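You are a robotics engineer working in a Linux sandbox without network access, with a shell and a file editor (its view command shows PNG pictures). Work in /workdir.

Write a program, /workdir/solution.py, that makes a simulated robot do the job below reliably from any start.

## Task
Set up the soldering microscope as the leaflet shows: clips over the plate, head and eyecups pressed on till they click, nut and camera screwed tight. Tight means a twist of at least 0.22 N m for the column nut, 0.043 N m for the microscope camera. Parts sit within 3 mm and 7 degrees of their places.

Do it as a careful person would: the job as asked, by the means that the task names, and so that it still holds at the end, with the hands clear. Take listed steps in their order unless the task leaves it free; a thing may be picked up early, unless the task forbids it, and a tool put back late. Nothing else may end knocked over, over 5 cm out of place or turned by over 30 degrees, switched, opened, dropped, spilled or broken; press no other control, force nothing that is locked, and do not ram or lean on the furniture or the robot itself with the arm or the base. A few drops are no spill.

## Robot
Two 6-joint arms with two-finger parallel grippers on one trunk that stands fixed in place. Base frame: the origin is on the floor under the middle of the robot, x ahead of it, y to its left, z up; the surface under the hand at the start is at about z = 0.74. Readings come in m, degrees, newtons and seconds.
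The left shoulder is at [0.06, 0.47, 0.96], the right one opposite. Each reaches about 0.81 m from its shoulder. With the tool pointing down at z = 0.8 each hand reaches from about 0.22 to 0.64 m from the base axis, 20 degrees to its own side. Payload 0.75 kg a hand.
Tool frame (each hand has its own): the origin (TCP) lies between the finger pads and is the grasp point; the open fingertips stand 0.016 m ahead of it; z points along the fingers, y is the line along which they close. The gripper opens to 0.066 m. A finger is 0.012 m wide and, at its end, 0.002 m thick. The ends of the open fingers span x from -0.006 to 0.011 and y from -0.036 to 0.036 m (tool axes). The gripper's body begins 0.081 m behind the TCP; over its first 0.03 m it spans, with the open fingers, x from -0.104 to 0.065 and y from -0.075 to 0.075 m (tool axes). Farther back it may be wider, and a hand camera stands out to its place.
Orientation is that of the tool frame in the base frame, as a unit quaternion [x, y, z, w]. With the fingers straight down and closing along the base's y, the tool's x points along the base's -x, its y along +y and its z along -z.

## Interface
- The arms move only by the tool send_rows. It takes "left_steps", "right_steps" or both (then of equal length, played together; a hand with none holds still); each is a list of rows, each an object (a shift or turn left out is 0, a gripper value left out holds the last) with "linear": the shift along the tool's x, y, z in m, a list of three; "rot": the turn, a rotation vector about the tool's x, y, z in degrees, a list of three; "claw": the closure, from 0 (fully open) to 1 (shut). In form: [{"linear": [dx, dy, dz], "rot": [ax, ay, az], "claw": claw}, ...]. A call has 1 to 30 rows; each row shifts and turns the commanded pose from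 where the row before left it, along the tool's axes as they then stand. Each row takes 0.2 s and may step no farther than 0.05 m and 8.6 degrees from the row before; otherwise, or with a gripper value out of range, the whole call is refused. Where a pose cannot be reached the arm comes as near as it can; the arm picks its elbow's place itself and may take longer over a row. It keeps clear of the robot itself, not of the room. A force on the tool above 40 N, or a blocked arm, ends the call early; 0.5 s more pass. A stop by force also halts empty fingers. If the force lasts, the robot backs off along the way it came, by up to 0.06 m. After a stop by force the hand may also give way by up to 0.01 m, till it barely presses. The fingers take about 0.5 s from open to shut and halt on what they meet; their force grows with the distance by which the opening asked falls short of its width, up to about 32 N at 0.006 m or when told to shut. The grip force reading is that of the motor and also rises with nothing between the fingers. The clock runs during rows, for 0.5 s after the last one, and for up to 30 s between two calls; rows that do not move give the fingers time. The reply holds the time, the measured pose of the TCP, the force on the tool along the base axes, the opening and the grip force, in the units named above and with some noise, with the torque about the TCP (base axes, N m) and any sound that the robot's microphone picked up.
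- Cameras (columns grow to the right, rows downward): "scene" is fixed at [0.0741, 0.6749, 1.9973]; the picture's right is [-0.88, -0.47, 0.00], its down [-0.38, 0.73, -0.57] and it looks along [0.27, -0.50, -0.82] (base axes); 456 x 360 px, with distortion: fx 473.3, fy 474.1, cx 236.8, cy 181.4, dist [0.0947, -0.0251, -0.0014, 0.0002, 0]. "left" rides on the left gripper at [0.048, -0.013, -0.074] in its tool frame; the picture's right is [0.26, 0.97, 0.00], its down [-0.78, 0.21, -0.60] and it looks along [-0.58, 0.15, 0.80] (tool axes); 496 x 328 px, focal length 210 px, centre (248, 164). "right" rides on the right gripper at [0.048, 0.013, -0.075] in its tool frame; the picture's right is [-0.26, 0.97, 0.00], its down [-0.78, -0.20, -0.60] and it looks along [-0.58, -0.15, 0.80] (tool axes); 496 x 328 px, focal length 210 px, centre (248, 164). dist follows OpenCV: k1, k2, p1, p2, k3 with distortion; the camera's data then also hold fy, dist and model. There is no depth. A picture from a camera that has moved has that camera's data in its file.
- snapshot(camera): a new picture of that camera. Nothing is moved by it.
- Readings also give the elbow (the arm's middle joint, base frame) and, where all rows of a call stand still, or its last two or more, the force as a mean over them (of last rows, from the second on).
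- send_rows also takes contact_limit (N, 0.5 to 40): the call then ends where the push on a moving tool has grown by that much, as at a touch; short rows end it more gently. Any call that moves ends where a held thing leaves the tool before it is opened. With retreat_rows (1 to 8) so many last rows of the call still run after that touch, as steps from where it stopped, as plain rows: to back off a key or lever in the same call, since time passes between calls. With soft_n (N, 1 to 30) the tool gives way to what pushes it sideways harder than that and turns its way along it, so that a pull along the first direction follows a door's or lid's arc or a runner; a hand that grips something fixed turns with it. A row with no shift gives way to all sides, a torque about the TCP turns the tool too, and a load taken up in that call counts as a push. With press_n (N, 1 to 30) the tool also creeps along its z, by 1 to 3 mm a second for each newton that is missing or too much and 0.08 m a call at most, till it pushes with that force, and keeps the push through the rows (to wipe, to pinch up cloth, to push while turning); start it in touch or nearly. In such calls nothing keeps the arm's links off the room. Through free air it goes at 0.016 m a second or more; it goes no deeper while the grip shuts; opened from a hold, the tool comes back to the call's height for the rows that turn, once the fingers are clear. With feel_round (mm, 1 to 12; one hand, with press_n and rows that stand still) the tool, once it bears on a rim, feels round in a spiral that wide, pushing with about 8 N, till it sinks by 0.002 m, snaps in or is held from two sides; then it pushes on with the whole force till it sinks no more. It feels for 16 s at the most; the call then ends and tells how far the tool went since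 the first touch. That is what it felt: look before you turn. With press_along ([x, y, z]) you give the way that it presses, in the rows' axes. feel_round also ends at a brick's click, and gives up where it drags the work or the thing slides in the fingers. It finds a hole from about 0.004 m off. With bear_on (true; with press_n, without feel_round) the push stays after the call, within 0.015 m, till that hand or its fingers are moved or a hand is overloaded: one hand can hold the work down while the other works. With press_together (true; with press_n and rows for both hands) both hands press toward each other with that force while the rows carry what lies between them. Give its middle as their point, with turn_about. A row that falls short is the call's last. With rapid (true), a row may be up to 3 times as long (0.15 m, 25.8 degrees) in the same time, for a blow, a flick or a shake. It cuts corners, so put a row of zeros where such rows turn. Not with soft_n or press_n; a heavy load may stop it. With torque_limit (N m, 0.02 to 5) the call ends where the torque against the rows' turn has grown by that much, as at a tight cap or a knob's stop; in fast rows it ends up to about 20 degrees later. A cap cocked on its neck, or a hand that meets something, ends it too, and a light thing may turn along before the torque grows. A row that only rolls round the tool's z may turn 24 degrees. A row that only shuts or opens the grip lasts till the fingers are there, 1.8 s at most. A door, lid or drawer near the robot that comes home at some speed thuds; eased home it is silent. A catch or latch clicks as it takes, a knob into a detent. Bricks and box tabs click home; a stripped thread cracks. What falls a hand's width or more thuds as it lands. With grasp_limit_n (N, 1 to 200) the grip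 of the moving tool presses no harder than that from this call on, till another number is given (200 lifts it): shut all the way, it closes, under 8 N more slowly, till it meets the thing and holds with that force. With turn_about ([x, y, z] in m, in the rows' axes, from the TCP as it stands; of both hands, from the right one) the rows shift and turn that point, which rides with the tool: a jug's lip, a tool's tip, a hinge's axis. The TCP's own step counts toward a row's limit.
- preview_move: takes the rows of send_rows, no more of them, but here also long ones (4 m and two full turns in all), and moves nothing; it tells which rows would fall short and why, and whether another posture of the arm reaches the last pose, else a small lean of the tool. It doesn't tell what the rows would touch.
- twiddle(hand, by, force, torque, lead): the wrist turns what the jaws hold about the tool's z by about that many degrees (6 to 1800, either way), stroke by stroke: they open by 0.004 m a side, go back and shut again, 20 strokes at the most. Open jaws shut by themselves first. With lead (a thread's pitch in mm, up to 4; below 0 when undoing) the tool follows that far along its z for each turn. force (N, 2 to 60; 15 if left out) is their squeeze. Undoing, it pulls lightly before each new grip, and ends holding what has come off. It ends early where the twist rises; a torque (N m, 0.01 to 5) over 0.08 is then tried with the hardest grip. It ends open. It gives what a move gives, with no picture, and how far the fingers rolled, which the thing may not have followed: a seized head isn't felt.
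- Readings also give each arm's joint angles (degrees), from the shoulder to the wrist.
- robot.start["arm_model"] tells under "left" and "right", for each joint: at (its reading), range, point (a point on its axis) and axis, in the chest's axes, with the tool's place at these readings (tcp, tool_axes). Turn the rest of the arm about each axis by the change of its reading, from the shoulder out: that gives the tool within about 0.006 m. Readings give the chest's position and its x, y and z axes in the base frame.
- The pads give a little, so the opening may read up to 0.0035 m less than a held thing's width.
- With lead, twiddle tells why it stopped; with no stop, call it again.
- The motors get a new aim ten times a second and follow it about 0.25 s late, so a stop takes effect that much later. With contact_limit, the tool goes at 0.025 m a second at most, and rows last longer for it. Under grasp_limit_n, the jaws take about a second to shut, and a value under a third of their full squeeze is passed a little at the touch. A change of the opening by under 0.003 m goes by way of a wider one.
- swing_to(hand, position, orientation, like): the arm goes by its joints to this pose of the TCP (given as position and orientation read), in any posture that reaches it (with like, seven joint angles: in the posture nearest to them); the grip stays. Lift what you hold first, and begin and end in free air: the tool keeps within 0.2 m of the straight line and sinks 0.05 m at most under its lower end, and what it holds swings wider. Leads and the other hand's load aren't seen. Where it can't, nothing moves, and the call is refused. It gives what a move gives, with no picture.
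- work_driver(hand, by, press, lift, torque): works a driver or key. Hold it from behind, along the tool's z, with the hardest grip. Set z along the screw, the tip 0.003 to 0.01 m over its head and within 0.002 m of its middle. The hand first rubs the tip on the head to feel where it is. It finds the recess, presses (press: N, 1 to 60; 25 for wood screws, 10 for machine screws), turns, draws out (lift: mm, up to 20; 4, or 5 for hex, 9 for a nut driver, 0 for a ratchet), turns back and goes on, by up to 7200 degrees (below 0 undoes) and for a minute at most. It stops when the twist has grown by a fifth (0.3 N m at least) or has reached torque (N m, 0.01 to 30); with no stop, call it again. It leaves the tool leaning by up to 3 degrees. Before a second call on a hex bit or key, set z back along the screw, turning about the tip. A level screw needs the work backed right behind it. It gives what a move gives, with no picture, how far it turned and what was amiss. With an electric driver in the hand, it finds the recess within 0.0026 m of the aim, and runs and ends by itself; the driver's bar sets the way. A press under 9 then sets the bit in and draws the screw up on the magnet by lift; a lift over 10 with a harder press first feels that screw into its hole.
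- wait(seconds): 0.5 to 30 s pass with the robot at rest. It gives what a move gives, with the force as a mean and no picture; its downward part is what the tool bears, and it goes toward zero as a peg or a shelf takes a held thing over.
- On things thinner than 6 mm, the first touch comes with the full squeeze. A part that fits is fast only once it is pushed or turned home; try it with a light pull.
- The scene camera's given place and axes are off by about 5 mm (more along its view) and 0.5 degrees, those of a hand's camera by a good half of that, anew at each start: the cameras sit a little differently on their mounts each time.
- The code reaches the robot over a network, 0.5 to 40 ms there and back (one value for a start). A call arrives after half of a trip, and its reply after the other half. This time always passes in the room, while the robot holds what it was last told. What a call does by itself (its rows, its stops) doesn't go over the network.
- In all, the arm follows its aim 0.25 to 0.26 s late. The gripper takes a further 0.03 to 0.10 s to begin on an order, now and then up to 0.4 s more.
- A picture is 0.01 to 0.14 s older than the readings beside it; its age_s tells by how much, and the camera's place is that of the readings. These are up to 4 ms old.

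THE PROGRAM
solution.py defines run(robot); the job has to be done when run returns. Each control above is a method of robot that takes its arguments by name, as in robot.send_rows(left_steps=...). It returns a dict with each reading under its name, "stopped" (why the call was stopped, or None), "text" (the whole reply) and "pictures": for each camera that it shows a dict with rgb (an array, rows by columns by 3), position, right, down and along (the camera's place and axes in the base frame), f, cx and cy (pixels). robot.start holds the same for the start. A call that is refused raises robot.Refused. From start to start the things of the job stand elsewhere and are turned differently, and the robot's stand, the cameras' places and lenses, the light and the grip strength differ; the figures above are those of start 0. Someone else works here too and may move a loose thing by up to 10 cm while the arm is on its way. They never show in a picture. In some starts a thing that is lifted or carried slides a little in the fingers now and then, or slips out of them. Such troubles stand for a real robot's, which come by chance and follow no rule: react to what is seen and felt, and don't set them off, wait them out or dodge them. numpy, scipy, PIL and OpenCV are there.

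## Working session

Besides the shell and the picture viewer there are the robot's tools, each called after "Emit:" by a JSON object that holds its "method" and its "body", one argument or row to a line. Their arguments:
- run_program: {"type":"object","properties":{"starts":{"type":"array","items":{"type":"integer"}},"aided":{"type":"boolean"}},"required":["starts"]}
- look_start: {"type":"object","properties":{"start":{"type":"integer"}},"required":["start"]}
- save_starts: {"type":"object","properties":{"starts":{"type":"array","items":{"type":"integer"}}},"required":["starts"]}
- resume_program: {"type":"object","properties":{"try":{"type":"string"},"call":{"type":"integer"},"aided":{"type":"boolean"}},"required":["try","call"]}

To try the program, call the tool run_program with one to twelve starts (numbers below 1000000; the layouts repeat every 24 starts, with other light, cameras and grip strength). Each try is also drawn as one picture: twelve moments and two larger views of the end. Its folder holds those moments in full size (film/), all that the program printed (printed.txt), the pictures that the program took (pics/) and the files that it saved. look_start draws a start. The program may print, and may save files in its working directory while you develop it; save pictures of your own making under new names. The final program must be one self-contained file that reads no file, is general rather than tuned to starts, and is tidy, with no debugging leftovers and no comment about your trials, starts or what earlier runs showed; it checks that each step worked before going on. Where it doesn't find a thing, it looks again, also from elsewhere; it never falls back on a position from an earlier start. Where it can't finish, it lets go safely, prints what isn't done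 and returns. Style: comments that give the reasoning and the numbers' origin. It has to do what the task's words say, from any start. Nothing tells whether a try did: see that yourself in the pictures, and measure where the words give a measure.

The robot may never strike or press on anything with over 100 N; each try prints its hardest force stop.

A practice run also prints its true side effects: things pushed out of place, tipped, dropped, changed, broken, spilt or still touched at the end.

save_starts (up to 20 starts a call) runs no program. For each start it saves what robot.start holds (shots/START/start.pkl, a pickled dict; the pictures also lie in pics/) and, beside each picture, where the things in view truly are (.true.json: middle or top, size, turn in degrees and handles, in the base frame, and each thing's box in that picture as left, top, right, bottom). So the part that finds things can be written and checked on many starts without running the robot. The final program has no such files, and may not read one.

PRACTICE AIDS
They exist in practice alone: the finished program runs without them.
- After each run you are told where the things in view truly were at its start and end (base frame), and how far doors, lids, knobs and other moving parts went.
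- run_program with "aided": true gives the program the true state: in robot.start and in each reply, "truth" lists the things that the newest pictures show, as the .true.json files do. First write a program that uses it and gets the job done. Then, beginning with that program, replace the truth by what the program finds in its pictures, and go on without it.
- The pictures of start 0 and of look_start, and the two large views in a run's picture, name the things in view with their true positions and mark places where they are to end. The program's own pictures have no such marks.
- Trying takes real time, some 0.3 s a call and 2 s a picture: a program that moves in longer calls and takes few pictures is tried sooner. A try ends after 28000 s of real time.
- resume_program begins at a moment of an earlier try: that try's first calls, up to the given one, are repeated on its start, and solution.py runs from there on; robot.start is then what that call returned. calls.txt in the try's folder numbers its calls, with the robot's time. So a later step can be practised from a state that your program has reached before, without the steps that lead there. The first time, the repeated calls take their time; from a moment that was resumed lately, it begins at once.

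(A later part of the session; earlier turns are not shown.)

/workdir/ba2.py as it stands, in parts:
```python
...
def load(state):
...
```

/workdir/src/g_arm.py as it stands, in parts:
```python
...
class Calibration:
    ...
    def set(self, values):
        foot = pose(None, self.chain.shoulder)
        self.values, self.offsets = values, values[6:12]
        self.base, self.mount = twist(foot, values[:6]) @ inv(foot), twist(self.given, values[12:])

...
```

View /workdir/runs/036_start21/film.png

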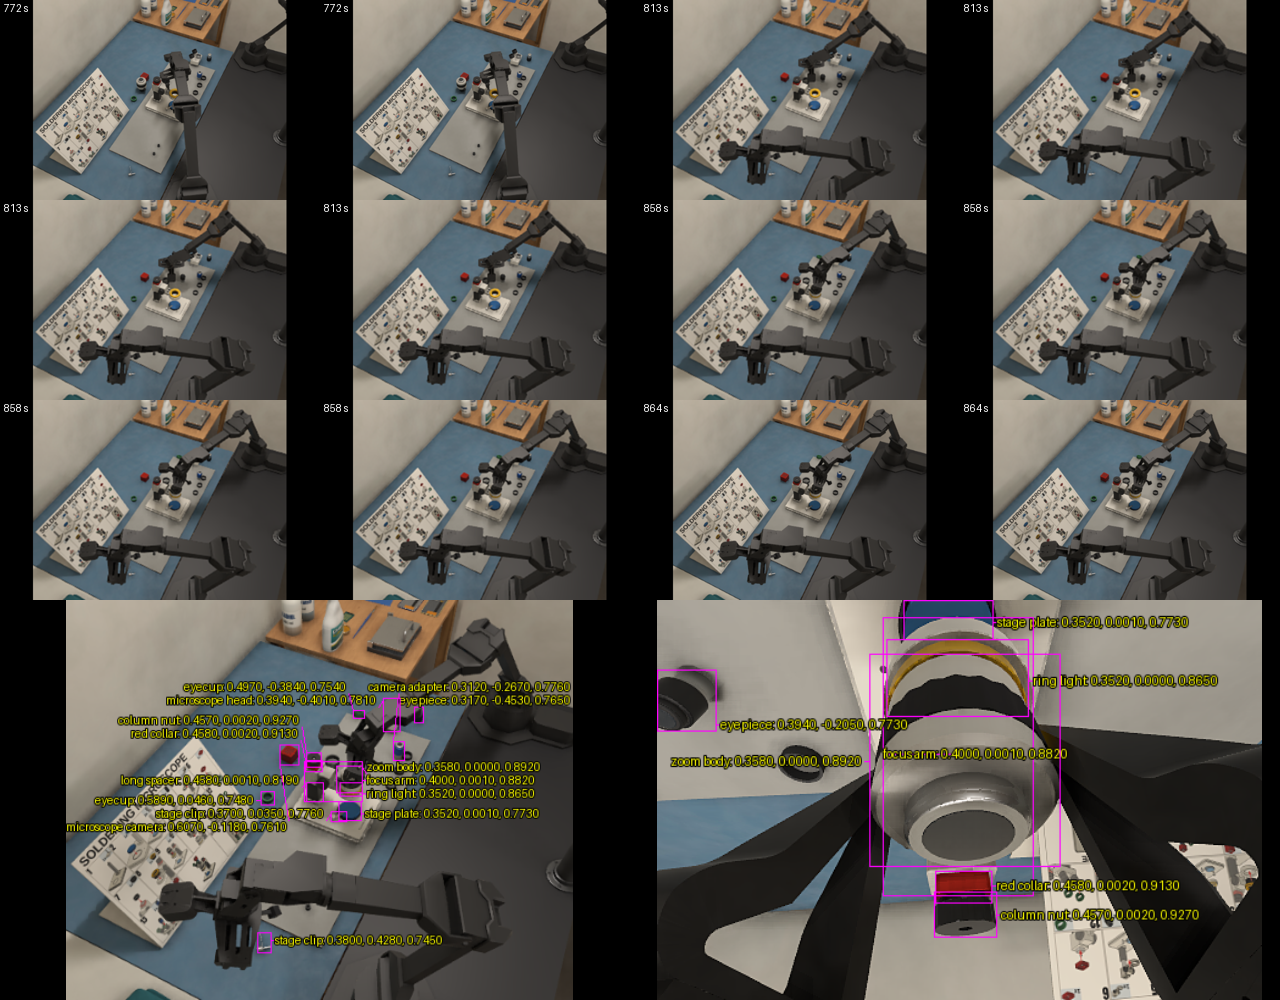

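```bash
cd /workdir; python3 - <<'E'
import pickle
f=open('runs/036_start21/obs.pkl','rb')
O=[]
while True:
    try: O.append(pickle.load(f))
    except EOFError: break
seen={}
for o in O:
    for t in o['truth']:
        seen.setdefault(t['name'],set()).add((tuple(t['foot_top_z']),t['centre'][2],tuple(t['size'])))
for k,v in seen.items(): print(k,sorted(v)[:8])
E
cat src/e_vision.py
```

```text
stage plate [((0.768, 0.778), 0.773, (0.06, 0.06, 0.01))]
stage clip [((0.737, 0.753), 0.745, (0.013, 0.048, 0.032)), ((0.759, 0.792), 0.776, (0.013, 0.048, 0.032))]
long spacer [((0.782, 0.857), 0.819, (0.034, 0.034, 0.075))]
focus arm [((0.857, 0.907), 0.882, (0.07, 0.16, 0.05))]
red collar [((0.907, 0.919), 0.913, (0.034, 0.034, 0.012))]
ring light [((0.851, 0.88), 0.865, (0.059, 0.059, 0.029))]
zoom body [((0.74, 0.83), 0.785, (0.056, 0.069, 0.09)), ((0.748, 0.838), 0.793, (0.056, 0.069, 0.09)), ((0.748, 0.839), 0.793, (0.056, 0.069, 0.09)), ((0.765, 0.857), 0.811, (0.056, 0.069, 0.09)), ((0.773, 0.864), 0.819, (0.056, 0.069, 0.09)), ((0.78, 0.87), 0.825, (0.056, 0.069, 0.09)), ((0.783, 0.875), 0.829, (0.056, 0.069, 0.09)), ((0.846, 0.936), 0.891, (0.056, 0.069, 0.09))]
eyepiece [((0.74, 0.79), 0.765, (0.03, 0.03, 0.05)), ((0.748, 0.798), 0.773, (0.03, 0.03, 0.05))]
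camera adapter [((0.748, 0.804), 0.776, (0.03, 0.03, 0.056))]
column nut [((0.919, 0.936), 0.927, (0.038, 0.038, 0.017))]
microscope head [((0.736, 0.826), 0.781, (0.094, 0.071, 0.072))]
eyecup [((0.738, 0.771), 0.754, (0.036, 0.034, 0.016)), ((0.74, 0.756), 0.748, (0.036, 0.034, 0.016))]
microscope camera [((0.74, 0.782), 0.761, (0.04, 0.04, 0.042))]
microscope stand [((0.748, 0.932), 0.84, (0.16, 0.22, 0.185))]

# ---------------------------------------------------------------- fitting shapes to pictures

class View:
    """A picture without distortion and the camera's pose. `near` holds what rides with the
    camera (fingers, a held part), at poses in the camera's axes."""

    def __init__(self, picture):
        self.f = float(picture["f"])
        self.centre = np.array([picture["cx"], picture["cy"]], float) - 0.5   # pixel middles at whole numbers
        rgb = np.ascontiguousarray(picture["rgb"])
        if picture.get("dist") is not None:
            K = np.array([[self.f, 0, self.centre[0]], [0, self.f, self.centre[1]], [0, 0, 1]])
            lens = K.copy()
            lens[1, 1] = picture.get("fy", self.f)
            rgb = cv2.undistort(rgb, lens, np.array(picture["dist"], float), None, K)
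        self.rgb = rgb
        self.size = np.array(rgb.shape[1::-1])
        axes = np.array([picture["right"], picture["down"], picture["along"]], float).T
        self.T = pose(Rotation.from_matrix(axes).as_matrix(), picture["position"])
        self.near, self.prior, self.info = [], self.T.copy(), None

    def smooth(self, sigma):
        return cv2.GaussianBlur(self.rgb.astype(np.float32), (0, 0), sigma)

    def pixels(self, local):
        return local[..., :2] / np.maximum(local[..., 2:], 1e-4) * self.f + self.centre

    def project(self, points):
        return self.pixels(apply(inv(self.T), points))

    def rays(self, uv):
        return np.concatenate([(uv - self.centre) / self.f, np.ones(uv.shape[:-1] + (1,))], -1)

    def inside(self, uv, border=2):
        return ((uv >= border) & (uv <= self.size - 1 - border)).all(-1)

    def placed(self, things):
        """Each thing in sight, with its pose in the camera's axes."""
        back = inv(self.T)
        listed = [(t, back @ t.T) for t in things if t not in self.near] + [(t, t.T) for t in self.near]
        cone = np.arctan(np.linalg.norm(self.size) / 2 / self.f)
        middles = np.array([apply(M, t.shape.middle) for t, M in listed]).reshape(-1, 3)
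        off = np.hypot(middles[:, 0], middles[:, 1]) * np.cos(cone) - middles[:, 2] * np.sin(cone)
        return [pair for pair, o in zip(listed, off) if o < pair[0].shape.radius]


def lookup(image, uv):
    flat = uv.reshape(-1, 2).astype(np.float32)
    width = 1024                                # remap takes no more than 32767 rows or columns
    grid = np.resize(flat, (len(flat) // width + 1, width, 2)) if len(flat) else np.zeros((1, 1, 2), np.float32)
    out = cv2.remap(image, grid, None, cv2.INTER_LINEAR, borderMode=cv2.BORDER_REPLICATE)
    return out.reshape((-1,) + image.shape[2:])[:len(flat)].reshape(uv.shape[:-1] + image.shape[2:])


def shade(colours, upward):
    """The room's light comes from above: sides show about 0.7 of a top's brightness."""
    lit = np.array(colours, float)
    lit[..., :3] *= (0.68 + np.where(upward > 0, 0.32, 0.2) * upward)[..., None]
    return lit


def cast(view, placed, uv):
    """What each pixel should show: depth, shaded colour and the index into `placed` (-1: nothing known)."""
    depth, colour, which = np.full(len(uv), np.inf), np.zeros((len(uv), 4)), np.full(len(uv), -1)
    if not len(uv) or not placed:
        return depth, colour, which
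    low, high = uv.min(0), uv.max(0)
    gathered = []
    for k, (thing, M) in enumerate(placed):
        shape = thing.shape
        middle = apply(M, shape.middle)
        if middle[2] > 1.5 * shape.radius:
            span = 2 * view.f * shape.radius / (middle[2] - shape.radius)
            if (view.pixels(middle) + span < low).any() or (view.pixels(middle) - span > high).any():
                continue
        normals, vertices = shape.normals @ M[:3, :3].T, apply(M, shape.vertices)
        front = (normals * vertices[shape.quads[:, 0]]).sum(1) < 0
        gathered.append((vertices[shape.quads[front]], normals[front], shape.colours[front], np.full(front.sum(), k)))
    if not gathered:
        return depth, colour, which
    corners, normals, colours, owner = (np.concatenate(part) for part in zip(*gathered))
    # Faces and pixels meet in cells of 4 px, so that each face is tried on few pixels only.
    flat = view.pixels(corners)
    first = np.floor((np.maximum(flat.min(1), low) - low) / 4).astype(int)
    last = np.floor((np.minimum(flat.max(1), high) - low) / 4).astype(int)
    cell = ((uv - low) // 4).astype(int)
    columns, rows = cell.max(0) + 1
    key = cell[:, 1] * columns + cell[:, 0]
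    order = np.argsort(key)
    starts = np.searchsorted(key[order], np.arange(columns * rows + 1))
    usable = (last >= first).all(1) & (corners[..., 2].max(1) > 0.005)
    face, row = spread(np.where(usable, last[:, 1] - first[:, 1] + 1, 0))
    begin = starts[(first[face, 1] + row) * columns + first[face, 0]]
    run, step = spread(starts[(first[face, 1] + row) * columns + last[face, 0] + 1] - begin)
    face, pixel = face[run], order[begin[run] + step]
    rays, sides = view.rays(uv), np.cross(corners, np.roll(corners, -1, 1))
    for side in range(4):
        within = np.einsum("ij,ij->i", sides[face, side], rays[pixel]) <= 1e-14
        face, pixel = face[within], pixel[within]
    far = (normals * corners[:, 0]).sum(1)[face] / (np.einsum("ij,ij->i", normals[face], rays[pixel]) - 1e-15)
    order = np.argsort(-far)
    order = order[far[order] > 0]
    face, pixel = face[order], pixel[order]
    depth[pixel], which[pixel] = far[order], owner[face]
    colour[pixel] = shade(colours[face], normals[face] @ view.T[2, :3])
    return depth, colour, which


class Outline:
    """Points on the visible edges of some things, with the step in colour expected across each."""

    def __init__(self, view, things, wanted, spacing=2.5, most=450):
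        placed = view.placed(things)
        parts = [(np.zeros((0, 3)), np.zeros((0, 3)), np.zeros(0, int), np.zeros(0, int), np.zeros((0, 3)))]
        for k, (thing, M) in enumerate(placed):
            if thing in wanted:
                points, tangents, source = self.along_edges(view, thing.shape, M, spacing, most)
                parts.append((points, tangents, np.full(len(points), k), np.full(len(points), wanted.index(thing)), source))
        points, tangents, own, owner, source = (np.concatenate(part) for part in zip(*parts))
        uv = view.pixels(points)
        way = unit(view.pixels(points + 1e-4 * tangents) - uv)
        normal = np.c_[way[:, 1], -way[:, 0]]
        depth, colour, which = cast(view, placed, np.vstack([uv, uv + 1.2 * normal, uv - 1.2 * normal]))
        depth, colour, which = depth.reshape(3, -1), colour.reshape(3, -1, 4), which.reshape(3, -1)
        unknown = (which[1:] < 0).any(0)
        step = (colour[1, :, :3] - colour[2, :, :3]) / (colour[1:, :, :3].mean((0, 2)) + 25)[:, None]
        size = np.linalg.norm(step, axis=1) / np.sqrt(3)
        shiny = colour[1:, :, 3].any(0)
        # Something nearer right beside an edge would be taken for it.
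        crowded = ((depth[1:] < points[:, 2] - 12 * MM) & (which[1:] != own)).any(0)
        keep = ((depth[0] > points[:, 2] - 1.5 * MM) & view.inside(uv, 3) & ~crowded & (which[1:] == own).any(0)
                & ((size > 0.08) | unknown | (shiny & (which[1] != which[2]))))
        self.sure = (~unknown & (size > np.where(shiny, 0.5, 0.25)))[keep]
        self.size = np.where(unknown, 0.3, size)[keep]
        self.points, self.tangents, self.uv, self.normal = points[keep], tangents[keep], uv[keep], normal[keep]
        self.step, self.owner, self.source = unit(step[keep]), owner[keep], source[keep]

    @staticmethod
    def along_edges(view, shape, M, spacing, most):
        vertices = apply(M, shape.vertices)
        front = ((shape.normals @ M[:3, :3].T) * vertices[shape.quads[:, 0]]).sum(1) < 0
        a, b = front[shape.edges[:, 2]], front[shape.edges[:, 3]]
        shown = (a != b) | (shape.sharp & a)
        edges, spans = shape.edges[shown], shape.spans[shown]
        start, way = vertices[edges[:, 0]], vertices[edges[:, 1]] - vertices[edges[:, 0]]
        ends = start[:, None] + way[:, None] * spans[..., None]
        uv = view.pixels(ends)
        length = np.linalg.norm(uv[:, 1] - uv[:, 0], axis=1) * ((ends[..., 2] > 0.015).all(1) & view.inside(uv).any(1))
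        total = np.r_[0, np.cumsum(length)]
        marks = np.arange(spacing / 2, total[-1], max(spacing, total[-1] / (3 * most)))
        piece = np.searchsorted(total, marks) - 1
        u = spans[piece, 0] + (marks - total[piece]) / length[piece] * (spans[piece, 1] - spans[piece, 0])
        return start[piece] + way[piece] * u[:, None], unit(way[piece]), np.c_[edges[piece, :2], u]

    def response(self, change, level):
        """How much a change of colour per pixel (..., points, 3) looks like the expected edge."""
        change = change / (level[..., None] + 25) / np.sqrt(3)
        return np.where(self.sure, (change * self.step).sum(-1), np.linalg.norm(change, axis=-1))

    def search(self, view, reach):
        """The three best edges across each point: their offsets in px and how credible each is."""
        s = np.arange(-reach - 1, reach + 1.1, 0.5)
        line = self.uv + s[:, None, None] * self.normal
        side = np.c_[-self.normal[:, 1], self.normal[:, 0]]
        image = view.smooth(0.6)
        profile = sum(lookup(image, line + k * side) for k in (-1, 0, 1)) / 3
        r = self.response(profile[2:] - profile[:-2], profile[np.abs(s) < 2.1].mean((0, 2)))
        before, here, after = r[:-2], r[1:-1], r[2:]
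        # A sharp step spreads over about two pixels; weak ones must still stand out of the grain.
        full = np.clip(0.3 * self.size, 0.07, 0.25)
        credit = np.clip((here - 0.018) / full, 0, 1.5) * (here >= before) * (here > after)
        credit *= view.inside(line[2:-2], 1)
        offsets = s[2:-2, None] + 0.25 * (after - before) / np.maximum(2 * here - before - after, 1e-6)
        best = np.argsort(-credit, axis=0)[:3]
        credit = np.take_along_axis(credit, best, 0)
        return np.where(credit > 0, np.take_along_axis(offsets, best, 0), 0).T, credit.T

    def slopes(self, view):
        """Pixels across the edge for each metre that a point moves, in the camera's axes."""
        x, y, z = self.points.T
        across = self.normal * view.f / z[:, None]
        return np.c_[across, -(across[:, 0] * x + across[:, 1] * y) / z]


def information(T, shift_mm, turn_deg, lever=np.zeros(3)):
    """Inverse covariance of a pose that is known this well along and about the axes of T;
    the shift is that of the point at `lever` from its origin."""
    info, link = np.zeros((6, 6)), np.eye(6)
    for k, sigma in enumerate((np.ones(3) * shift_mm * MM, np.ones(3) * turn_deg * DEG)):
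        info[3 * k:3 * k + 3, 3 * k:3 * k + 3] = T[:3, :3] @ np.diag(sigma ** -2.0) @ T[:3, :3].T
    link[:3, 3:] = np.cross(lever, np.eye(3))
    return link.T @ info @ link


EDGE_SIGMA = 1.2        # px; well above the scatter of 0.3, since neighbouring points err together


def fit(views, things, loose, marks=(), reaches=(6, 3, 2)):
    """Moves the things in `loose` (thing: information on its present pose; bases first) and each camera
    that has `info` until the edges of `loose` and `marks` lie on the pictures' edges.
    Returns for each of those things the share of its edge points found and their number."""
    wanted = list(loose) + [t for t in marks if t not in loose]
    unknowns = list(loose) + [v for v in views if v.info is not None]
    priors = [(t.T.copy(), loose[t]) for t in loose] + [(v.prior, v.info) for v in unknowns[len(loose):]]
    count = 6 * len(unknowns)
    if not views:
        return {thing: (0.0, 0) for thing in wanted}
    for reach in reaches:
        blocks = []
        for view in views:
            outline = Outline(view, things, wanted)
            offsets, credit = outline.search(view, reach)
            slopes, J = outline.slopes(view), np.zeros((len(offsets), count))
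            for k, thing in enumerate(wanted):
                own, riding = outline.owner == k, thing in view.near
                frame = np.eye(4) if riding else view.T
                g, X = slopes[own] @ frame[:3, :3].T, apply(frame, outline.points[own])
                mover = thing if thing in loose else thing.base
                if mover in loose:
                    j = 6 * unknowns.index(mover)
                    J[own, j:j + 6] = np.c_[g, np.cross(X - mover.T[:3, 3], g)]
                if view.info is not None and not riding:
                    j = 6 * unknowns.index(view)
                    J[own, j:j + 6] = -np.c_[g, np.cross(X - view.T[:3, 3], g)]
            blocks.append((J, offsets, credit, np.where(outline.sure, 1.0, 0.4), outline.owner))
        J, offsets, credit, trust, owner = (np.concatenate(part) for part in zip(*blocks))
        held, pull, step = np.zeros((count, count)), np.zeros(count), np.zeros(count)
        for k, (unknown, (T, info)) in enumerate(zip(unknowns, priors)):
            held[6 * k:6 * k + 6, 6 * k:6 * k + 6] = info
            pull[6 * k:6 * k + 6] = info @ difference(T, unknown.T)
        # Each point is shared among its candidate edges and "no edge"; the sharing narrows step by step.
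        for sigma in np.geomspace(reach / 2, max(0.5, reach / 6), 7) if count else ():
            like = credit * np.exp(-0.5 * ((offsets - (J @ step)[:, None]) / sigma) ** 2)
            total = like.sum(1) + 1e-9
            weight = trust * total / (total + 0.25) / EDGE_SIGMA ** 2
            aim = (like * offsets).sum(1) / total
            step = np.linalg.solve(J.T @ (J * weight[:, None]) + held, J.T @ (weight * aim) + pull)
        for unknown, T in [(unknown, twist(unknown.T, own)) for unknown, own in zip(unknowns, step.reshape(-1, 6))]:
            unknown.T = T
    found = (np.minimum(2 * credit, 1) * (np.abs(offsets - (J @ step)[:, None]) < 0.9)).max(1)
    if count:
        spread_of = np.linalg.inv(J.T @ (J * weight[:, None]) + held)
        for k, unknown in enumerate(unknowns):
            unknown.covariance = spread_of[6 * k:6 * k + 6, 6 * k:6 * k + 6]
    return {thing: ((trust * found)[owner == k].sum() / (trust[owner == k].sum() + 3), int((owner == k).sum()))
            for k, thing in enumerate(wanted)}


def edge_scores(view, outline, motions, blur=1.3):
    """How well an outline lies on edges after each of many rigid motions in the camera's axes."""
    image = view.smooth(blur)
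    across, down = (cv2.Sobel(image, cv2.CV_32F, 1 - k, k, scale=1 / 8) for k in (0, 1))
    level, trust = image.mean(2), np.where(outline.sure, 1.0, 0.4)
    full = np.clip(0.3 * outline.size, 0.07, 0.25) / blur
    scores = []
    for M in np.array_split(motions, len(motions) * len(trust) // 150000 + 1):
        uv = view.pixels(outline.points @ M[:, :3, :3].transpose(0, 2, 1) + M[:, None, :3, 3])
        change = lookup(across, uv) * outline.normal[:, :1] + lookup(down, uv) * outline.normal[:, 1:]
        r = np.clip(outline.response(change, lookup(level, uv)) / full, -0.5, 1) * view.inside(uv)
        scores.append(r @ trust / (trust.sum() + 3))
    return np.concatenate(scores)


def aim_camera(view, things, marks, degrees):
    """Turns a camera that may point wrong by this much so that the marks fall on the picture's edges."""
    for span, step, blur in ((degrees, 1.0, 2.5), (1.5, 0.5, 1.5)):
        outline = Outline(view, things, list(marks), spacing=6, most=70)
        line = np.arange(-span, span + 0.01, step)
        turns = np.array(list(itertools.product(line, line, np.arange(-span, span + 0.01, 2 * step)))) * DEG
        motions = np.tile(np.eye(4), (len(turns), 1, 1))
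        motions[:, :3, :3] = Rotation.from_rotvec(turns).as_matrix()
        scores = edge_scores(view, outline, motions, blur)
        view.T = view.T @ inv(motions[scores.argmax()])
    return scores.max()
```

```bash
cd /workdir; cat src/h_survey.py src/i_find.py; sed -n 95,166p src/c_mesh.py
```

```text
# ---------------------------------------------------------------- a first look round

WORK_X, WORK_Y = (-0.19, 0.38), (-0.59, 0.59)           # the bench within the arms' reach, in the board's axes


def sweep(view, things, movers, xs, ys, yaws):
    """Slides things that share a pose over the table to where their edges fit a picture best."""
    T = movers[0].T
    for blur in (2.5, 1.2):
        outline = Outline(view, things, movers, spacing=3, most=40)
        tried = grid(xs, ys, yaws)
        places = poses(turns(EZ, tried[:, 2])[:, :3, :3] @ T[:3, :3], T[:3, 3] + tried * [1, 1, 0])
        scores = edge_scores(view, outline, inv(view.T) @ places @ inv(T) @ view.T, blur)
        T = places[scores.argmax()]
        for thing in movers:
            thing.T = T.copy()
        xs, ys, yaws = (np.linspace(-1.5, 1.5, 13) * (line[1] - line[0]) for line in (xs, ys, yaws))
    return scores.max()


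def find_board(view, scene):
    """The board with the stand, and the leaflet, in the scene camera's picture."""
    scene.set_board(shift(0.42, 0, TABLE_Z + BOARD_THICKNESS))
    things = [scene.trunk] + scene.fixed
    score = sweep(view, things, scene.marks, np.arange(-.16, .17, .012), np.arange(-.36, .37, .012), np.arange(-30, 31, 2.5))
    scene.set_board(scene.board.T)
    leaflet = Thing(LEAFLET, scene.board.T @ at(180, 300, -8), "leaflet")
    leaflet_score = sweep(view, things + [leaflet], [leaflet], np.arange(-.15, .16, .012), np.arange(-.24, .25, .012),
                          np.arange(-30, 31, 3))
    scene.leaflet = leaflet if leaflet_score > 0.2 else None
    return score, leaflet_score


def in_sight(arm, q, points):
    """Which points the hand's camera would show in these postures, with their offsets from it."""
    cameras = arm.cal.tool(q) @ arm.cal.mount
    offsets = points - cameras[:, None, :3, 3]
    local = offsets @ cameras[:, :3, :3]
    u, v = (local[..., k] / np.maximum(local[..., 2], 1e-4) for k in (0, 1))
    # The open fingers leave free the picture's top and a strip down its middle.
    free = (v < -0.28) | (np.abs(u) < 0.24)
    return free & (np.abs(u) < 1.1) & (np.abs(v) < 0.72) & (local[..., 2] > 0.04), offsets


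def outlooks(arm, centres, distances, rng):
    """Free postures from which the hand's camera looks at these points from various sides."""
    count = len(centres)
    outward = np.degrees(np.arctan2(*(centres - arm.chain.shoulder)[:, 1::-1].T))
    T = (turns(EZ, outward + rng.uniform(-70, 70, count)) @ turns(EY, 180 - rng.uniform(-15, 55, count))
         @ turns(EZ, rng.uniform(-100, 100, count)))
    ray = arm.cal.mount[:3, :3] @ unit([0, -0.45, 1])
    T[:, :3, 3] = centres - np.einsum("nij,nj->ni", T[:, :3, :3], arm.cal.mount[:3, 3] + np.outer(distances, ray))
    q = arm.angles(T)
    return q[(arm.room(q) > 8) & (np.abs(q[:, 3]) < 80 * DEG) & (np.abs(q[:, 5]) < 130 * DEG)]


def plan_survey(arms, scene, spots, views, count, distances, rng):
    """Postures that, added to some views, see each of the spots from near by and from several sides."""
    def sightings(arm, q):
        seen, offsets = in_sight(arm, q, spots)
        far, ray = np.linalg.norm(offsets, axis=2), unit(offsets)
        return (np.eye(3) - ray[..., None] * ray[..., None, :]) * (seen * (0.3 / np.maximum(far, 0.2)) ** 3)[..., None, None]

    options, gains, balls = [], [], hand_balls(Arm.WIDEST)
    for arm in arms:
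        q = outlooks(arm, spots[rng.integers(len(spots), size=2500)], rng.uniform(*distances, 2500), rng)
        # Parts may stand anywhere: the hand stays 25 mm above the tallest.
        q = q[(carry(arm.cal.tool(q), balls[:, :3])[..., 2] - balls[:, 3]).min(1) > TABLE_Z + 0.123][:300]
        q = q[arm.gaps(q, Arm.WIDEST) > 25 * MM]
        gains.append(sightings(arm, q))
        options += [(arm, posture) for posture in q]
    gains, chosen = np.concatenate(gains), []
    known = sum((sightings(view.arm, view.q[None])[0] for view in views), np.tile(0.3 * np.eye(3), (len(spots), 1, 1)))
    for _ in range(min(count, len(options))):
        best = np.trace(np.linalg.inv(known + gains), axis1=2, axis2=3).sum(1).argmin()
        known, gains[best] = known + gains[best], 0
        chosen.append(options[best])
    return chosen


def in_turn(postures, start):
    """Orders postures so that each is near the one before."""
    left, ordered = list(postures), []
    while left:
        start = left.pop(int(np.argmin([np.abs(q - start).max() for q in left])))
        ordered.append(start)
    return ordered


def orient(view, scene):
    """Fits a hand camera's pose to the board and the stand, and teaches its arm. Returns whether that worked."""
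    view.arm.expect(view)
    doubt = 2.5 * np.degrees(np.sqrt(np.diag(np.linalg.inv(view.info))[3:].max()))
    if doubt > 1.5:
        aim_camera(view, scene.things, scene.marks, min(np.ceil(doubt) + 1, 8))
    view.info = np.linalg.inv(np.linalg.inv(view.info) + 25 * UNMODELLED)
    found = fit([view], scene.things, {}, scene.marks, (8, 5, 3, 2) if doubt > 1.5 else (5, 3, 2))
    share, count = np.array(list(found.values())).T
    good = count.sum() > 60 and share @ count > 0.45 * count.sum()
    if good:
        view.arm.cal.learn([view])
    return good


def tour(scene, planned):
    """Takes a picture from each planned posture."""
    views = []
    for arm in sorted(scene.arms, key=lambda arm: arm.parked):
        for k, posture in enumerate(in_turn([q for owner, q in planned if owner is arm], arm.q)):
            try:
                scene.use(arm).travel(posture, anchored=k == 0)
            except NoWay:
                continue
            views.append(arm.look())
            orient(views[-1], scene)
    for view in views:
        view.arm.expect(view)
        view.info = None
    return views


def bench_spots(scene):
    spots = apply(scene.board.T, grid(np.arange(*WORK_X, .045)[:-1] + .03, np.arange(*WORK_Y, .045)[:-2] + .05, [0.02]))
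    near = np.min([np.linalg.norm(spots - arm.chain.shoulder, axis=1) for arm in scene.arms], 0) < 0.74
    return spots[near & (scene.clearance(spots[:, None] + 0.08 * EZ, 0.04, [scene.stand] + scene.parts) > 0)]


def first_survey(scene, rng):
    """Pictures of the whole bench from the hands' cameras, which are calibrated on the way."""
    planned = []
    for arm in scene.arms:
        # The stand has the most edges, so the first looks go to it, from sides as different as may be.
        q = outlooks(arm, np.tile(apply(scene.stand.T, [-0.03, 0, 0.02]), (600, 1)), rng.uniform(0.27, 0.33, 600), rng)
        q = q[(arm.gaps(q, Arm.WIDEST) > 29 * MM) & (arm.cal.tool(q)[:, 2, 3] > TABLE_Z + 0.18)]
        planned += [(arm, q[k]) for k in (np.abs(q[:, 5]).argmin(), q[:, 5].argmin(), q[:, 5].argmax())]
    views = tour(scene, planned)
    views += tour(scene, plan_survey(scene.arms, scene, bench_spots(scene), views, 16, (0.24, 0.36), rng))
    for view in views:
        orient(view, scene)
    for view in views:
        view.arm.expect(view)
        view.info = None
    if scene.leaflet is not None:
        fit(views, scene.things, {scene.leaflet: information(scene.leaflet.T, (15, 15, 2), (0.5, 1.5, 3))}, (), (12, 8, 4, 2))
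    return views


# ---------------------------------------------------------------- finding the parts

PALETTE = np.array([WHITE, BLACK, RED, YELLOW, GREEN, BLUE, NAVY, STEEL], float)


def tint(rgb):
    """A colour as its hue (three shares of its brightness) and the logarithm of that brightness."""
    lifted = np.asarray(rgb, np.float32)[..., :3] + 14          # keeps the hue of dark pixels calm
    level = lifted.mean(-1, keepdims=True)
    return np.concatenate([lifted / level, np.log(level)], -1)


def likeness(seen, wanted, darker, lighter, hue):
    """0 to 1: whether a tint can be the wanted one, in shade or in full light."""
    hue = hue + 0.22 * np.linalg.norm(wanted[..., :3] - 1, axis=-1)
    level = seen[..., 3] - wanted[..., 3]
    off = np.maximum(np.maximum(-level - darker, level - lighter), 0) / 0.13
    return np.exp(-0.5 * (((seen[..., :3] - wanted[..., :3]) ** 2).sum(-1) / hue ** 2 + off ** 2))


def palette_table():
    """How well each colour, in steps of 4, matches each of the palette; sides get as little as a fifth of the light."""
    seen = tint(np.indices((64,) * 3).reshape(3, -1).T * 4 + 2)
    dimmest = [0.6, 0.1, 0.25, 0.35, 0.2, 0.35, 0.2, 0.3]
    return np.stack([np.max([likeness(seen, tint(colour * light), 0.15, 0.15, 0.07) for light in np.geomspace(low, 1.25, 6)], 0)
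                     for colour, low in zip(PALETTE, dimmest)], -1)


MATCHES = palette_table()


def evidence(view, scene):
    """For each pixel: how much it speaks for (up to 1) or against (to -1) an unknown thing of each
    colour of the palette, and the depth of the known thing behind it (0 where it tells nothing)."""
    width, height = view.size
    uv = grid(np.arange(0, height, 2), np.arange(0, width, 2))[:, ::-1] + 0.5
    placed = view.placed(scene.things)
    depth, colour, which = cast(view, placed, uv)
    plain = np.isin(which, [k for k, (thing, _) in enumerate(placed) if thing in (scene.table, scene.board, scene.stand)])
    gain = np.median(lookup(view.rgb, uv)[plain] / colour[plain, :3], 0) if plain.sum() > 300 else np.ones(3)
    rgb = np.clip(view.rgb / gain, 0, 255).astype(np.uint8)

    def full(values):
        return cv2.resize(values.astype(np.float32).reshape((height + 1) // 2, (width + 1) // 2, -1), (width, height),
                          interpolation=cv2.INTER_NEAREST)

    seen, expected = tint(rgb), tint(full(colour[:, :3]))
    match = MATCHES[(rgb >> 2) @ np.array([4096, 64, 1])]
    usual = likeness(seen, expected, 0.55, 0.2, 0.045)[..., None]
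    votes = match * (1 - usual) - usual * (1 - match)
    # Steel, and white in the shade, are as grey as the board; they show by streaks where the board is smooth.
    level = cv2.cvtColor(rgb, cv2.COLOR_RGB2GRAY)
    streaks = cv2.absdiff(level, cv2.medianBlur(level, 11)) / (level + np.float32(14))
    smooth = usual[..., 0] * np.exp(-0.5 * (cv2.GaussianBlur(streaks, (0, 0), 0.8) / 0.06) ** 2)
    votes[..., -1] = match[..., -1] * (1 - smooth) - smooth
    votes[..., 0] = match[..., 0] * (1 - smooth) - smooth * (1 - 0.6 * match[..., 0])
    # Along the known things' own edges a pixel's doubt in their places would pass for something new.
    busy = cv2.morphologyEx(expected, cv2.MORPH_GRADIENT, np.ones((5, 5))).max(-1) > 0.1
    return votes, np.where(busy, 0, full(np.where(plain, depth, 0)))


class Volume:
    """For each 4 mm cell over the bench and each colour: whether the pictures agree that it is there."""

    STEP = 4 * MM

    def __init__(self, scene, views):
        self.scene, self.corner = scene, scene.board.T @ shift(WORK_X[0], WORK_Y[0], -6 * MM)
        self.size = (np.array([np.ptp(WORK_X), np.ptp(WORK_Y), 0.1]) / self.STEP).astype(int)
        cells = np.indices(self.size, np.float32).reshape(3, -1) * np.float32(self.STEP)
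        votes, weights = np.zeros((cells.shape[1], len(PALETTE)), np.float32), np.zeros(cells.shape[1], np.float32)
        for view in views:
            said, depth = evidence(view, scene)
            M = (inv(view.T) @ self.corner).astype(np.float32)
            x, y, z = M[:3, :3] @ cells + M[:3, 3:]
            scale = np.float32(view.f) / np.maximum(z, 0.02)
            u, v = x * scale + np.float32(view.centre[0] + 0.5), y * scale + np.float32(view.centre[1] + 0.5)
            cell = np.flatnonzero((z > 0.04) & (z < 0.6) & (u >= 0) & (u < view.size[0]) & (v >= 0) & (v < view.size[1]))
            pixel = v[cell].astype(int) * view.size[0] + u[cell].astype(int)
            open_to = z[cell] < depth.ravel()[pixel]
            cell, pixel = cell[open_to], pixel[open_to]
            weight = np.minimum(0.28 / z[cell], 1.3) ** 2
            votes[cell] += said.reshape(-1, len(PALETTE))[pixel] * weight[:, None]
            weights[cell] += weight
        votes /= weights[:, None] + 0.8
        if scene.leaflet is not None:           # its prop stands behind it
            behind, aside, _ = apply(inv(scene.leaflet.T) @ self.corner, cells.T).T
            votes[(behind > -8 * MM) & (np.abs(aside) < 0.225)] = -0.3
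        self.votes = np.ascontiguousarray(votes.T).reshape(-1, *self.size)

    def scores(self, T, points, colours):
        """The mean vote for coloured points at each of many poses."""
        where = carry(inv(self.corner) @ T, points) / self.STEP
        total = sum(map_coordinates(self.votes[k], np.moveaxis(where[:, colours == k], -1, 0), order=1).sum(1)
                    for k in set(colours))
        return total / len(points)

    def clear(self, thing):
        """Takes away the votes that a newly found thing accounts for."""
        middle = apply(inv(self.corner), thing.middle) / self.STEP
        reach = thing.shape.radius / self.STEP + 2
        cells = grid(*[np.arange(max(0, int(m - reach)), min(n, int(m + reach) + 1)) for m, n in zip(middle, self.size)])
        inside = cells[thing.shape.distance(apply(inv(thing.T) @ self.corner, cells * self.STEP)) < 4 * MM].astype(int)
        self.votes[(slice(None), *inside.T)] = -0.3

    def peaks(self, colours, count):
        """The places where the votes for some colours are thickest, 30 mm apart at least."""
        strength = np.maximum(self.votes[colours].max(0) - 0.1, 0) ** 2
        plan, found = cv2.GaussianBlur(strength.sum(2), (0, 0), 1.5), []
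        least = max(0.04 * plan.max(), 0.004)
        while len(found) < count and plan.max() > least:
            i, j = np.unravel_index(plan.argmax(), plan.shape)
            found.append(np.array([i, j, strength[max(i - 2, 0):i + 3, max(j - 2, 0):j + 3].sum((0, 1)).argmax()]))
            cv2.circle(plan, (int(j), int(i)), int(30 * MM / self.STEP), 0, -1)
        return apply(self.corner, np.reshape(found, (-1, 3)) * self.STEP)

    def guesses(self, shape, key, rng):
        """The likeliest distinct poses of a shape, whose colour `key` stands out most, best first."""
        points, colours = speckles(shape, 160)
        key = (PALETTE == key).all(1).argmax()
        n, seeds = 9000 if np.abs(shape.middle[:2]).max() > MM else 3000, []
        for peak in self.peaks([key], 12):
            # Random poses that put a point of that colour there: upright, lying, upside down or leaning.
            lean = rng.choice([0, 90, 180], n, p=[0.5, 0.4, 0.1]) + rng.normal(size=n) * rng.choice([2, 22], n, p=[0.65, 0.35])
            R = Rotation.from_euler("ZYZ", np.c_[rng.uniform(0, 360, n), lean, rng.uniform(0, 360, n)], degrees=True).as_matrix()
            place = peak + rng.normal(size=(n, 3)) * 3 * MM - np.einsum("nij,nj->ni", R, rng.choice(points[colours == key], n))
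            place[:, 2] = self.scene.ground(place + R @ shape.middle) - (R[:, 2] @ points.T).min(1)
            T = poses(R, place)
            seeds += list(T[distinct(T, self.scores(T, points[::3], colours[::3]), shape, 3)])
        if not seeds:
            return []
        T = np.array(seeds)
        best = self.scores(T, points, colours)
        for size in np.geomspace(1, 0.15, 8):
            step = rng.normal(size=(len(T) * 30, 6)) * size * np.repeat([3 * MM, 9 * DEG], 3)
            nudge = poses(Rotation.from_rotvec(step[:, 3:]).as_matrix(), step[:, :3])
            tried = T.repeat(30, 0) @ pose(None, shape.middle) @ nudge @ pose(None, -shape.middle)
            scores = self.scores(tried, points, colours).reshape(len(T), 30)
            better = scores.max(1) > best
            T[better] = tried[scores.argmax(1) + 30 * np.arange(len(T))][better]
            best = np.maximum(best, scores.max(1))
        return [T[k] for k in distinct(T, best, shape, 10) if best[k] > 0.5 * best.max()]


def speckles(shape, count):
    """Points on a shape with the numbers of their colours in the palette."""
    points, faces = shape.surface(count)
    return points, np.linalg.norm(tint(shape.colours[faces])[:, None] - tint(PALETTE), axis=2).argmin(1)


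def distinct(T, scores, shape, count):
    """The best of many poses that differ in place, in their axis or in the lie of what sticks out."""
    tips = carry(T, np.array([[0, 0, 0], [0, 0, 2 * shape.middle[2]], shape.middle * [3, 3, 1]]))
    scores, chosen = scores.copy(), []
    while len(chosen) < count and scores.max() > -np.inf:
        chosen.append(scores.argmax())
        apart = np.linalg.norm(tips - tips[chosen[-1]], axis=2).max(1)
        scores[(apart < 0.5 * shape.radius) & (T[:, :3, 2] @ T[chosen[-1], :3, 2] > 0.7)] = -np.inf
    return chosen


def best_views(views, thing, count):
    """The views that show a thing largest, clear of the fingers."""
    points, worth = apply(thing.T, thing.shape.surface(12)[0]), []
    for view in views:
        local = apply(inv(view.T), points)
        uv = view.pixels(local)
        free = view.inside(uv) & (local[:, 2] > 0.03)
        if free.any():
            free &= cast(view, [(t, t.T) for t in view.near], uv.clip(0, view.size))[2] < 0
        worth.append(free.mean() / np.linalg.norm(local, axis=1).mean())
    return [views[k] for k in np.argsort(worth)[::-1][:count] if worth[k] > 0.6]


def recognise(part, guesses, volume, views, scene):
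    """Puts a part at the best of some guessed poses and their twins, and returns how convincing that is:
    the share of its edges that the pictures show, half its colours' votes, less for not resting on anything."""
    others, points = [t for t in scene.things if t is not part], speckles(part.shape, 700)

    def judged(T):
        part.T = T
        share, count = fit(best_views(views, part, 5), others + [part], {part: information(T, 6, 15)}, (), (6, 3, 2))[part]
        skin = apply(part.T, part.shape.vertices)
        afloat = abs((skin[:, 2] - scene.ground(skin)).min())
        colour = volume.scores(part.T[None], *points)[0]
        return share * count / (count + 25) + 0.5 * colour - np.clip(20 * afloat - 0.05, 0, 0.15), part.T

    results = [(0.0, part.T)]
    for T in guesses:
        results.append(judged(T))
        if results[-1][0] > 0.9:
            break
    score, T = max(results, key=lambda result: result[0])
    if score > 0.35 and len(part.twins):
        twins = T @ part.twins
        results += [judged(twins[k]) for k in np.argsort(-volume.scores(twins, *points))[:5]]
    score, part.T = max(results, key=lambda result: result[0])
    if part.flip is not None and part.T[2, 2] < 0:
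        part.T = part.T @ part.flip
    return score


def identify(wanted, views, scene, rng, bar):
    """Looks for parts in some views; those that convince are put into the scene. Plain colours go first, then
    big parts before small ones, which would fit inside them. Returns the votes that are left over."""
    earlier = [part for part in wanted if part in scene.parts]
    scene.parts = [part for part in scene.parts if part not in wanted]
    volume = Volume(scene, views)
    wanted = sorted(wanted, key=lambda part: (part not in earlier, part.key in (BLACK, STEEL), -part.shape.areas.sum()))
    for part in wanted + wanted:                # a second turn has fewer rivals
        if part in scene.parts:
            continue
        score = recognise(part, [part.T], volume, views, scene) if part in earlier else 0
        if score < bar:
            score = recognise(part, volume.guesses(part.shape, part.key, rng), volume, views, scene)
        part.score = score
        if score > bar and all(other.shape.distance(apply(inv(other.T), part.middle[None]))[0] > 0 for other in scene.parts):
            scene.parts.append(part)
            volume.clear(part)
    return volume


def find_parts(wanted, views, scene, rng, rounds):
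    """Finds parts in the views at hand, then checks them, and seeks the rest, in closer ones."""
    for turn_number in range(rounds):
        volume = identify(wanted, views, scene, rng, max(0.7 - 0.04 * turn_number, 0.55))
        missing = [part for part in wanted if part not in scene.parts]
        if turn_number > 0:
            wanted = missing
        if not wanted or turn_number == rounds - 1:
            break
        spots = [part.middle for part in wanted if part not in missing]
        if missing:
            if len(spots):
                volume = Volume(scene, views)
            spots += list(volume.peaks(np.arange(len(PALETTE)), 2 + 2 * len(missing)))
        if spots:
            count = int(np.clip(len(spots) * 0.8, 2, 14))
            views = views + tour(scene, plan_survey(scene.arms, scene, np.array(spots), views, count, (0.17, 0.27), rng))
    return not missing
        corners = self.vertices[self.quads]
        doubled = np.cross(corners[:, 2] - corners[:, 0], corners[:, 3] - corners[:, 1])
        self.areas = np.linalg.norm(doubled, axis=1) / 2
        self.normals = doubled / (2 * self.areas[:, None] + 1e-20)
        edges = np.vstack([s.edges + [v, v, f, f] for s, v, f in zip(solids, first_vertex, first_face)])
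        # Edges are cut into pieces of 8 mm at most, so that those outside a picture drop out.
        cuts = np.ceil(np.linalg.norm(self.vertices[edges[:, 0]] - self.vertices[edges[:, 1]], axis=1) / (8 * MM))
        owner, count = spread(cuts.astype(int))
        self.edges = edges[owner]
        self.spans = np.c_[count, count + 1] / cuts[owner, None]
        a, b = self.edges[:, 2], self.edges[:, 3]
        self.sharp = (((self.normals[a] * self.normals[b]).sum(1) < np.cos(32 * DEG))
                      | (self.colours[a] != self.colours[b]).any(1))
        self.middle = (self.vertices.min(0) + self.vertices.max(0)) / 2
        self.radius = np.linalg.norm(self.vertices - self.middle, axis=1).max()
        self.half = self.vertices.max(0) - self.middle

    def surface(self, count):
        """About so many points spread evenly over the outer skin, with their faces."""
        rng = np.random.default_rng(0)
        faces = np.searchsorted(np.cumsum(self.areas), (np.arange(3 * count) + 0.5) / (3 * count) * self.areas.sum())
        c, (u, v) = self.vertices[self.quads[faces]], rng.random((2, len(faces), 1))
        points = (c[:, 0] * (1 - u) + c[:, 1] * u) * (1 - v) + (c[:, 3] * (1 - u) + c[:, 2] * u) * v
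        buried = self.distances(points + 0.2 * MM * self.normals[faces]) < 0
        buried[self.owners[faces], np.arange(len(faces))] = False
        outer = np.flatnonzero(~buried.any(0))
        chosen = outer[np.linspace(0, len(outer) - 1, count).astype(int)]
        return points[chosen], faces[chosen]

    def distances(self, points):
        """Distance from points (own axes) to the box or cylinder around each solid; below 0 inside."""
        out = []
        for T, half, is_round in self.hulls:
            p = np.abs((points - T[:3, 3]) @ T[:3, :3])
            d = np.c_[np.hypot(p[:, 0], p[:, 1]) - half[0], p[:, 2] - half[2]] if is_round else p - half
            out.append(np.linalg.norm(np.maximum(d, 0), axis=1) + np.minimum(d.max(1), 0))
        return np.array(out)

    def distance(self, points):
        return self.distances(points).min(0)


def spread(counts):
    """For items that each repeat so many times: the item and the running number of each repeat."""
    owner = np.repeat(np.arange(len(counts)), counts)
    return owner, np.arange(len(owner)) - np.repeat(np.cumsum(counts) - counts, counts)


class Thing:
    """A shape at a pose. One that is fastened to a base goes along with it."""

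    def __init__(self, shape, T, name=""):
        self.shape, self.name, self.base, self.T = shape, name, None, T

    @property
    def T(self):
        return self.own if self.base is None else self.base.T @ self.own

    @T.setter
    def T(self, T):
        self.own = T if self.base is None else inv(self.base.T) @ T

    def fasten(self, base):
        self.base, self.T = base, self.T

    @property
    def middle(self):
        return apply(self.T, self.shape.middle)

    def bounds(self):
        half = np.abs(self.T[:3, :3]) @ self.shape.half
        return self.middle - half, self.middle + half
```

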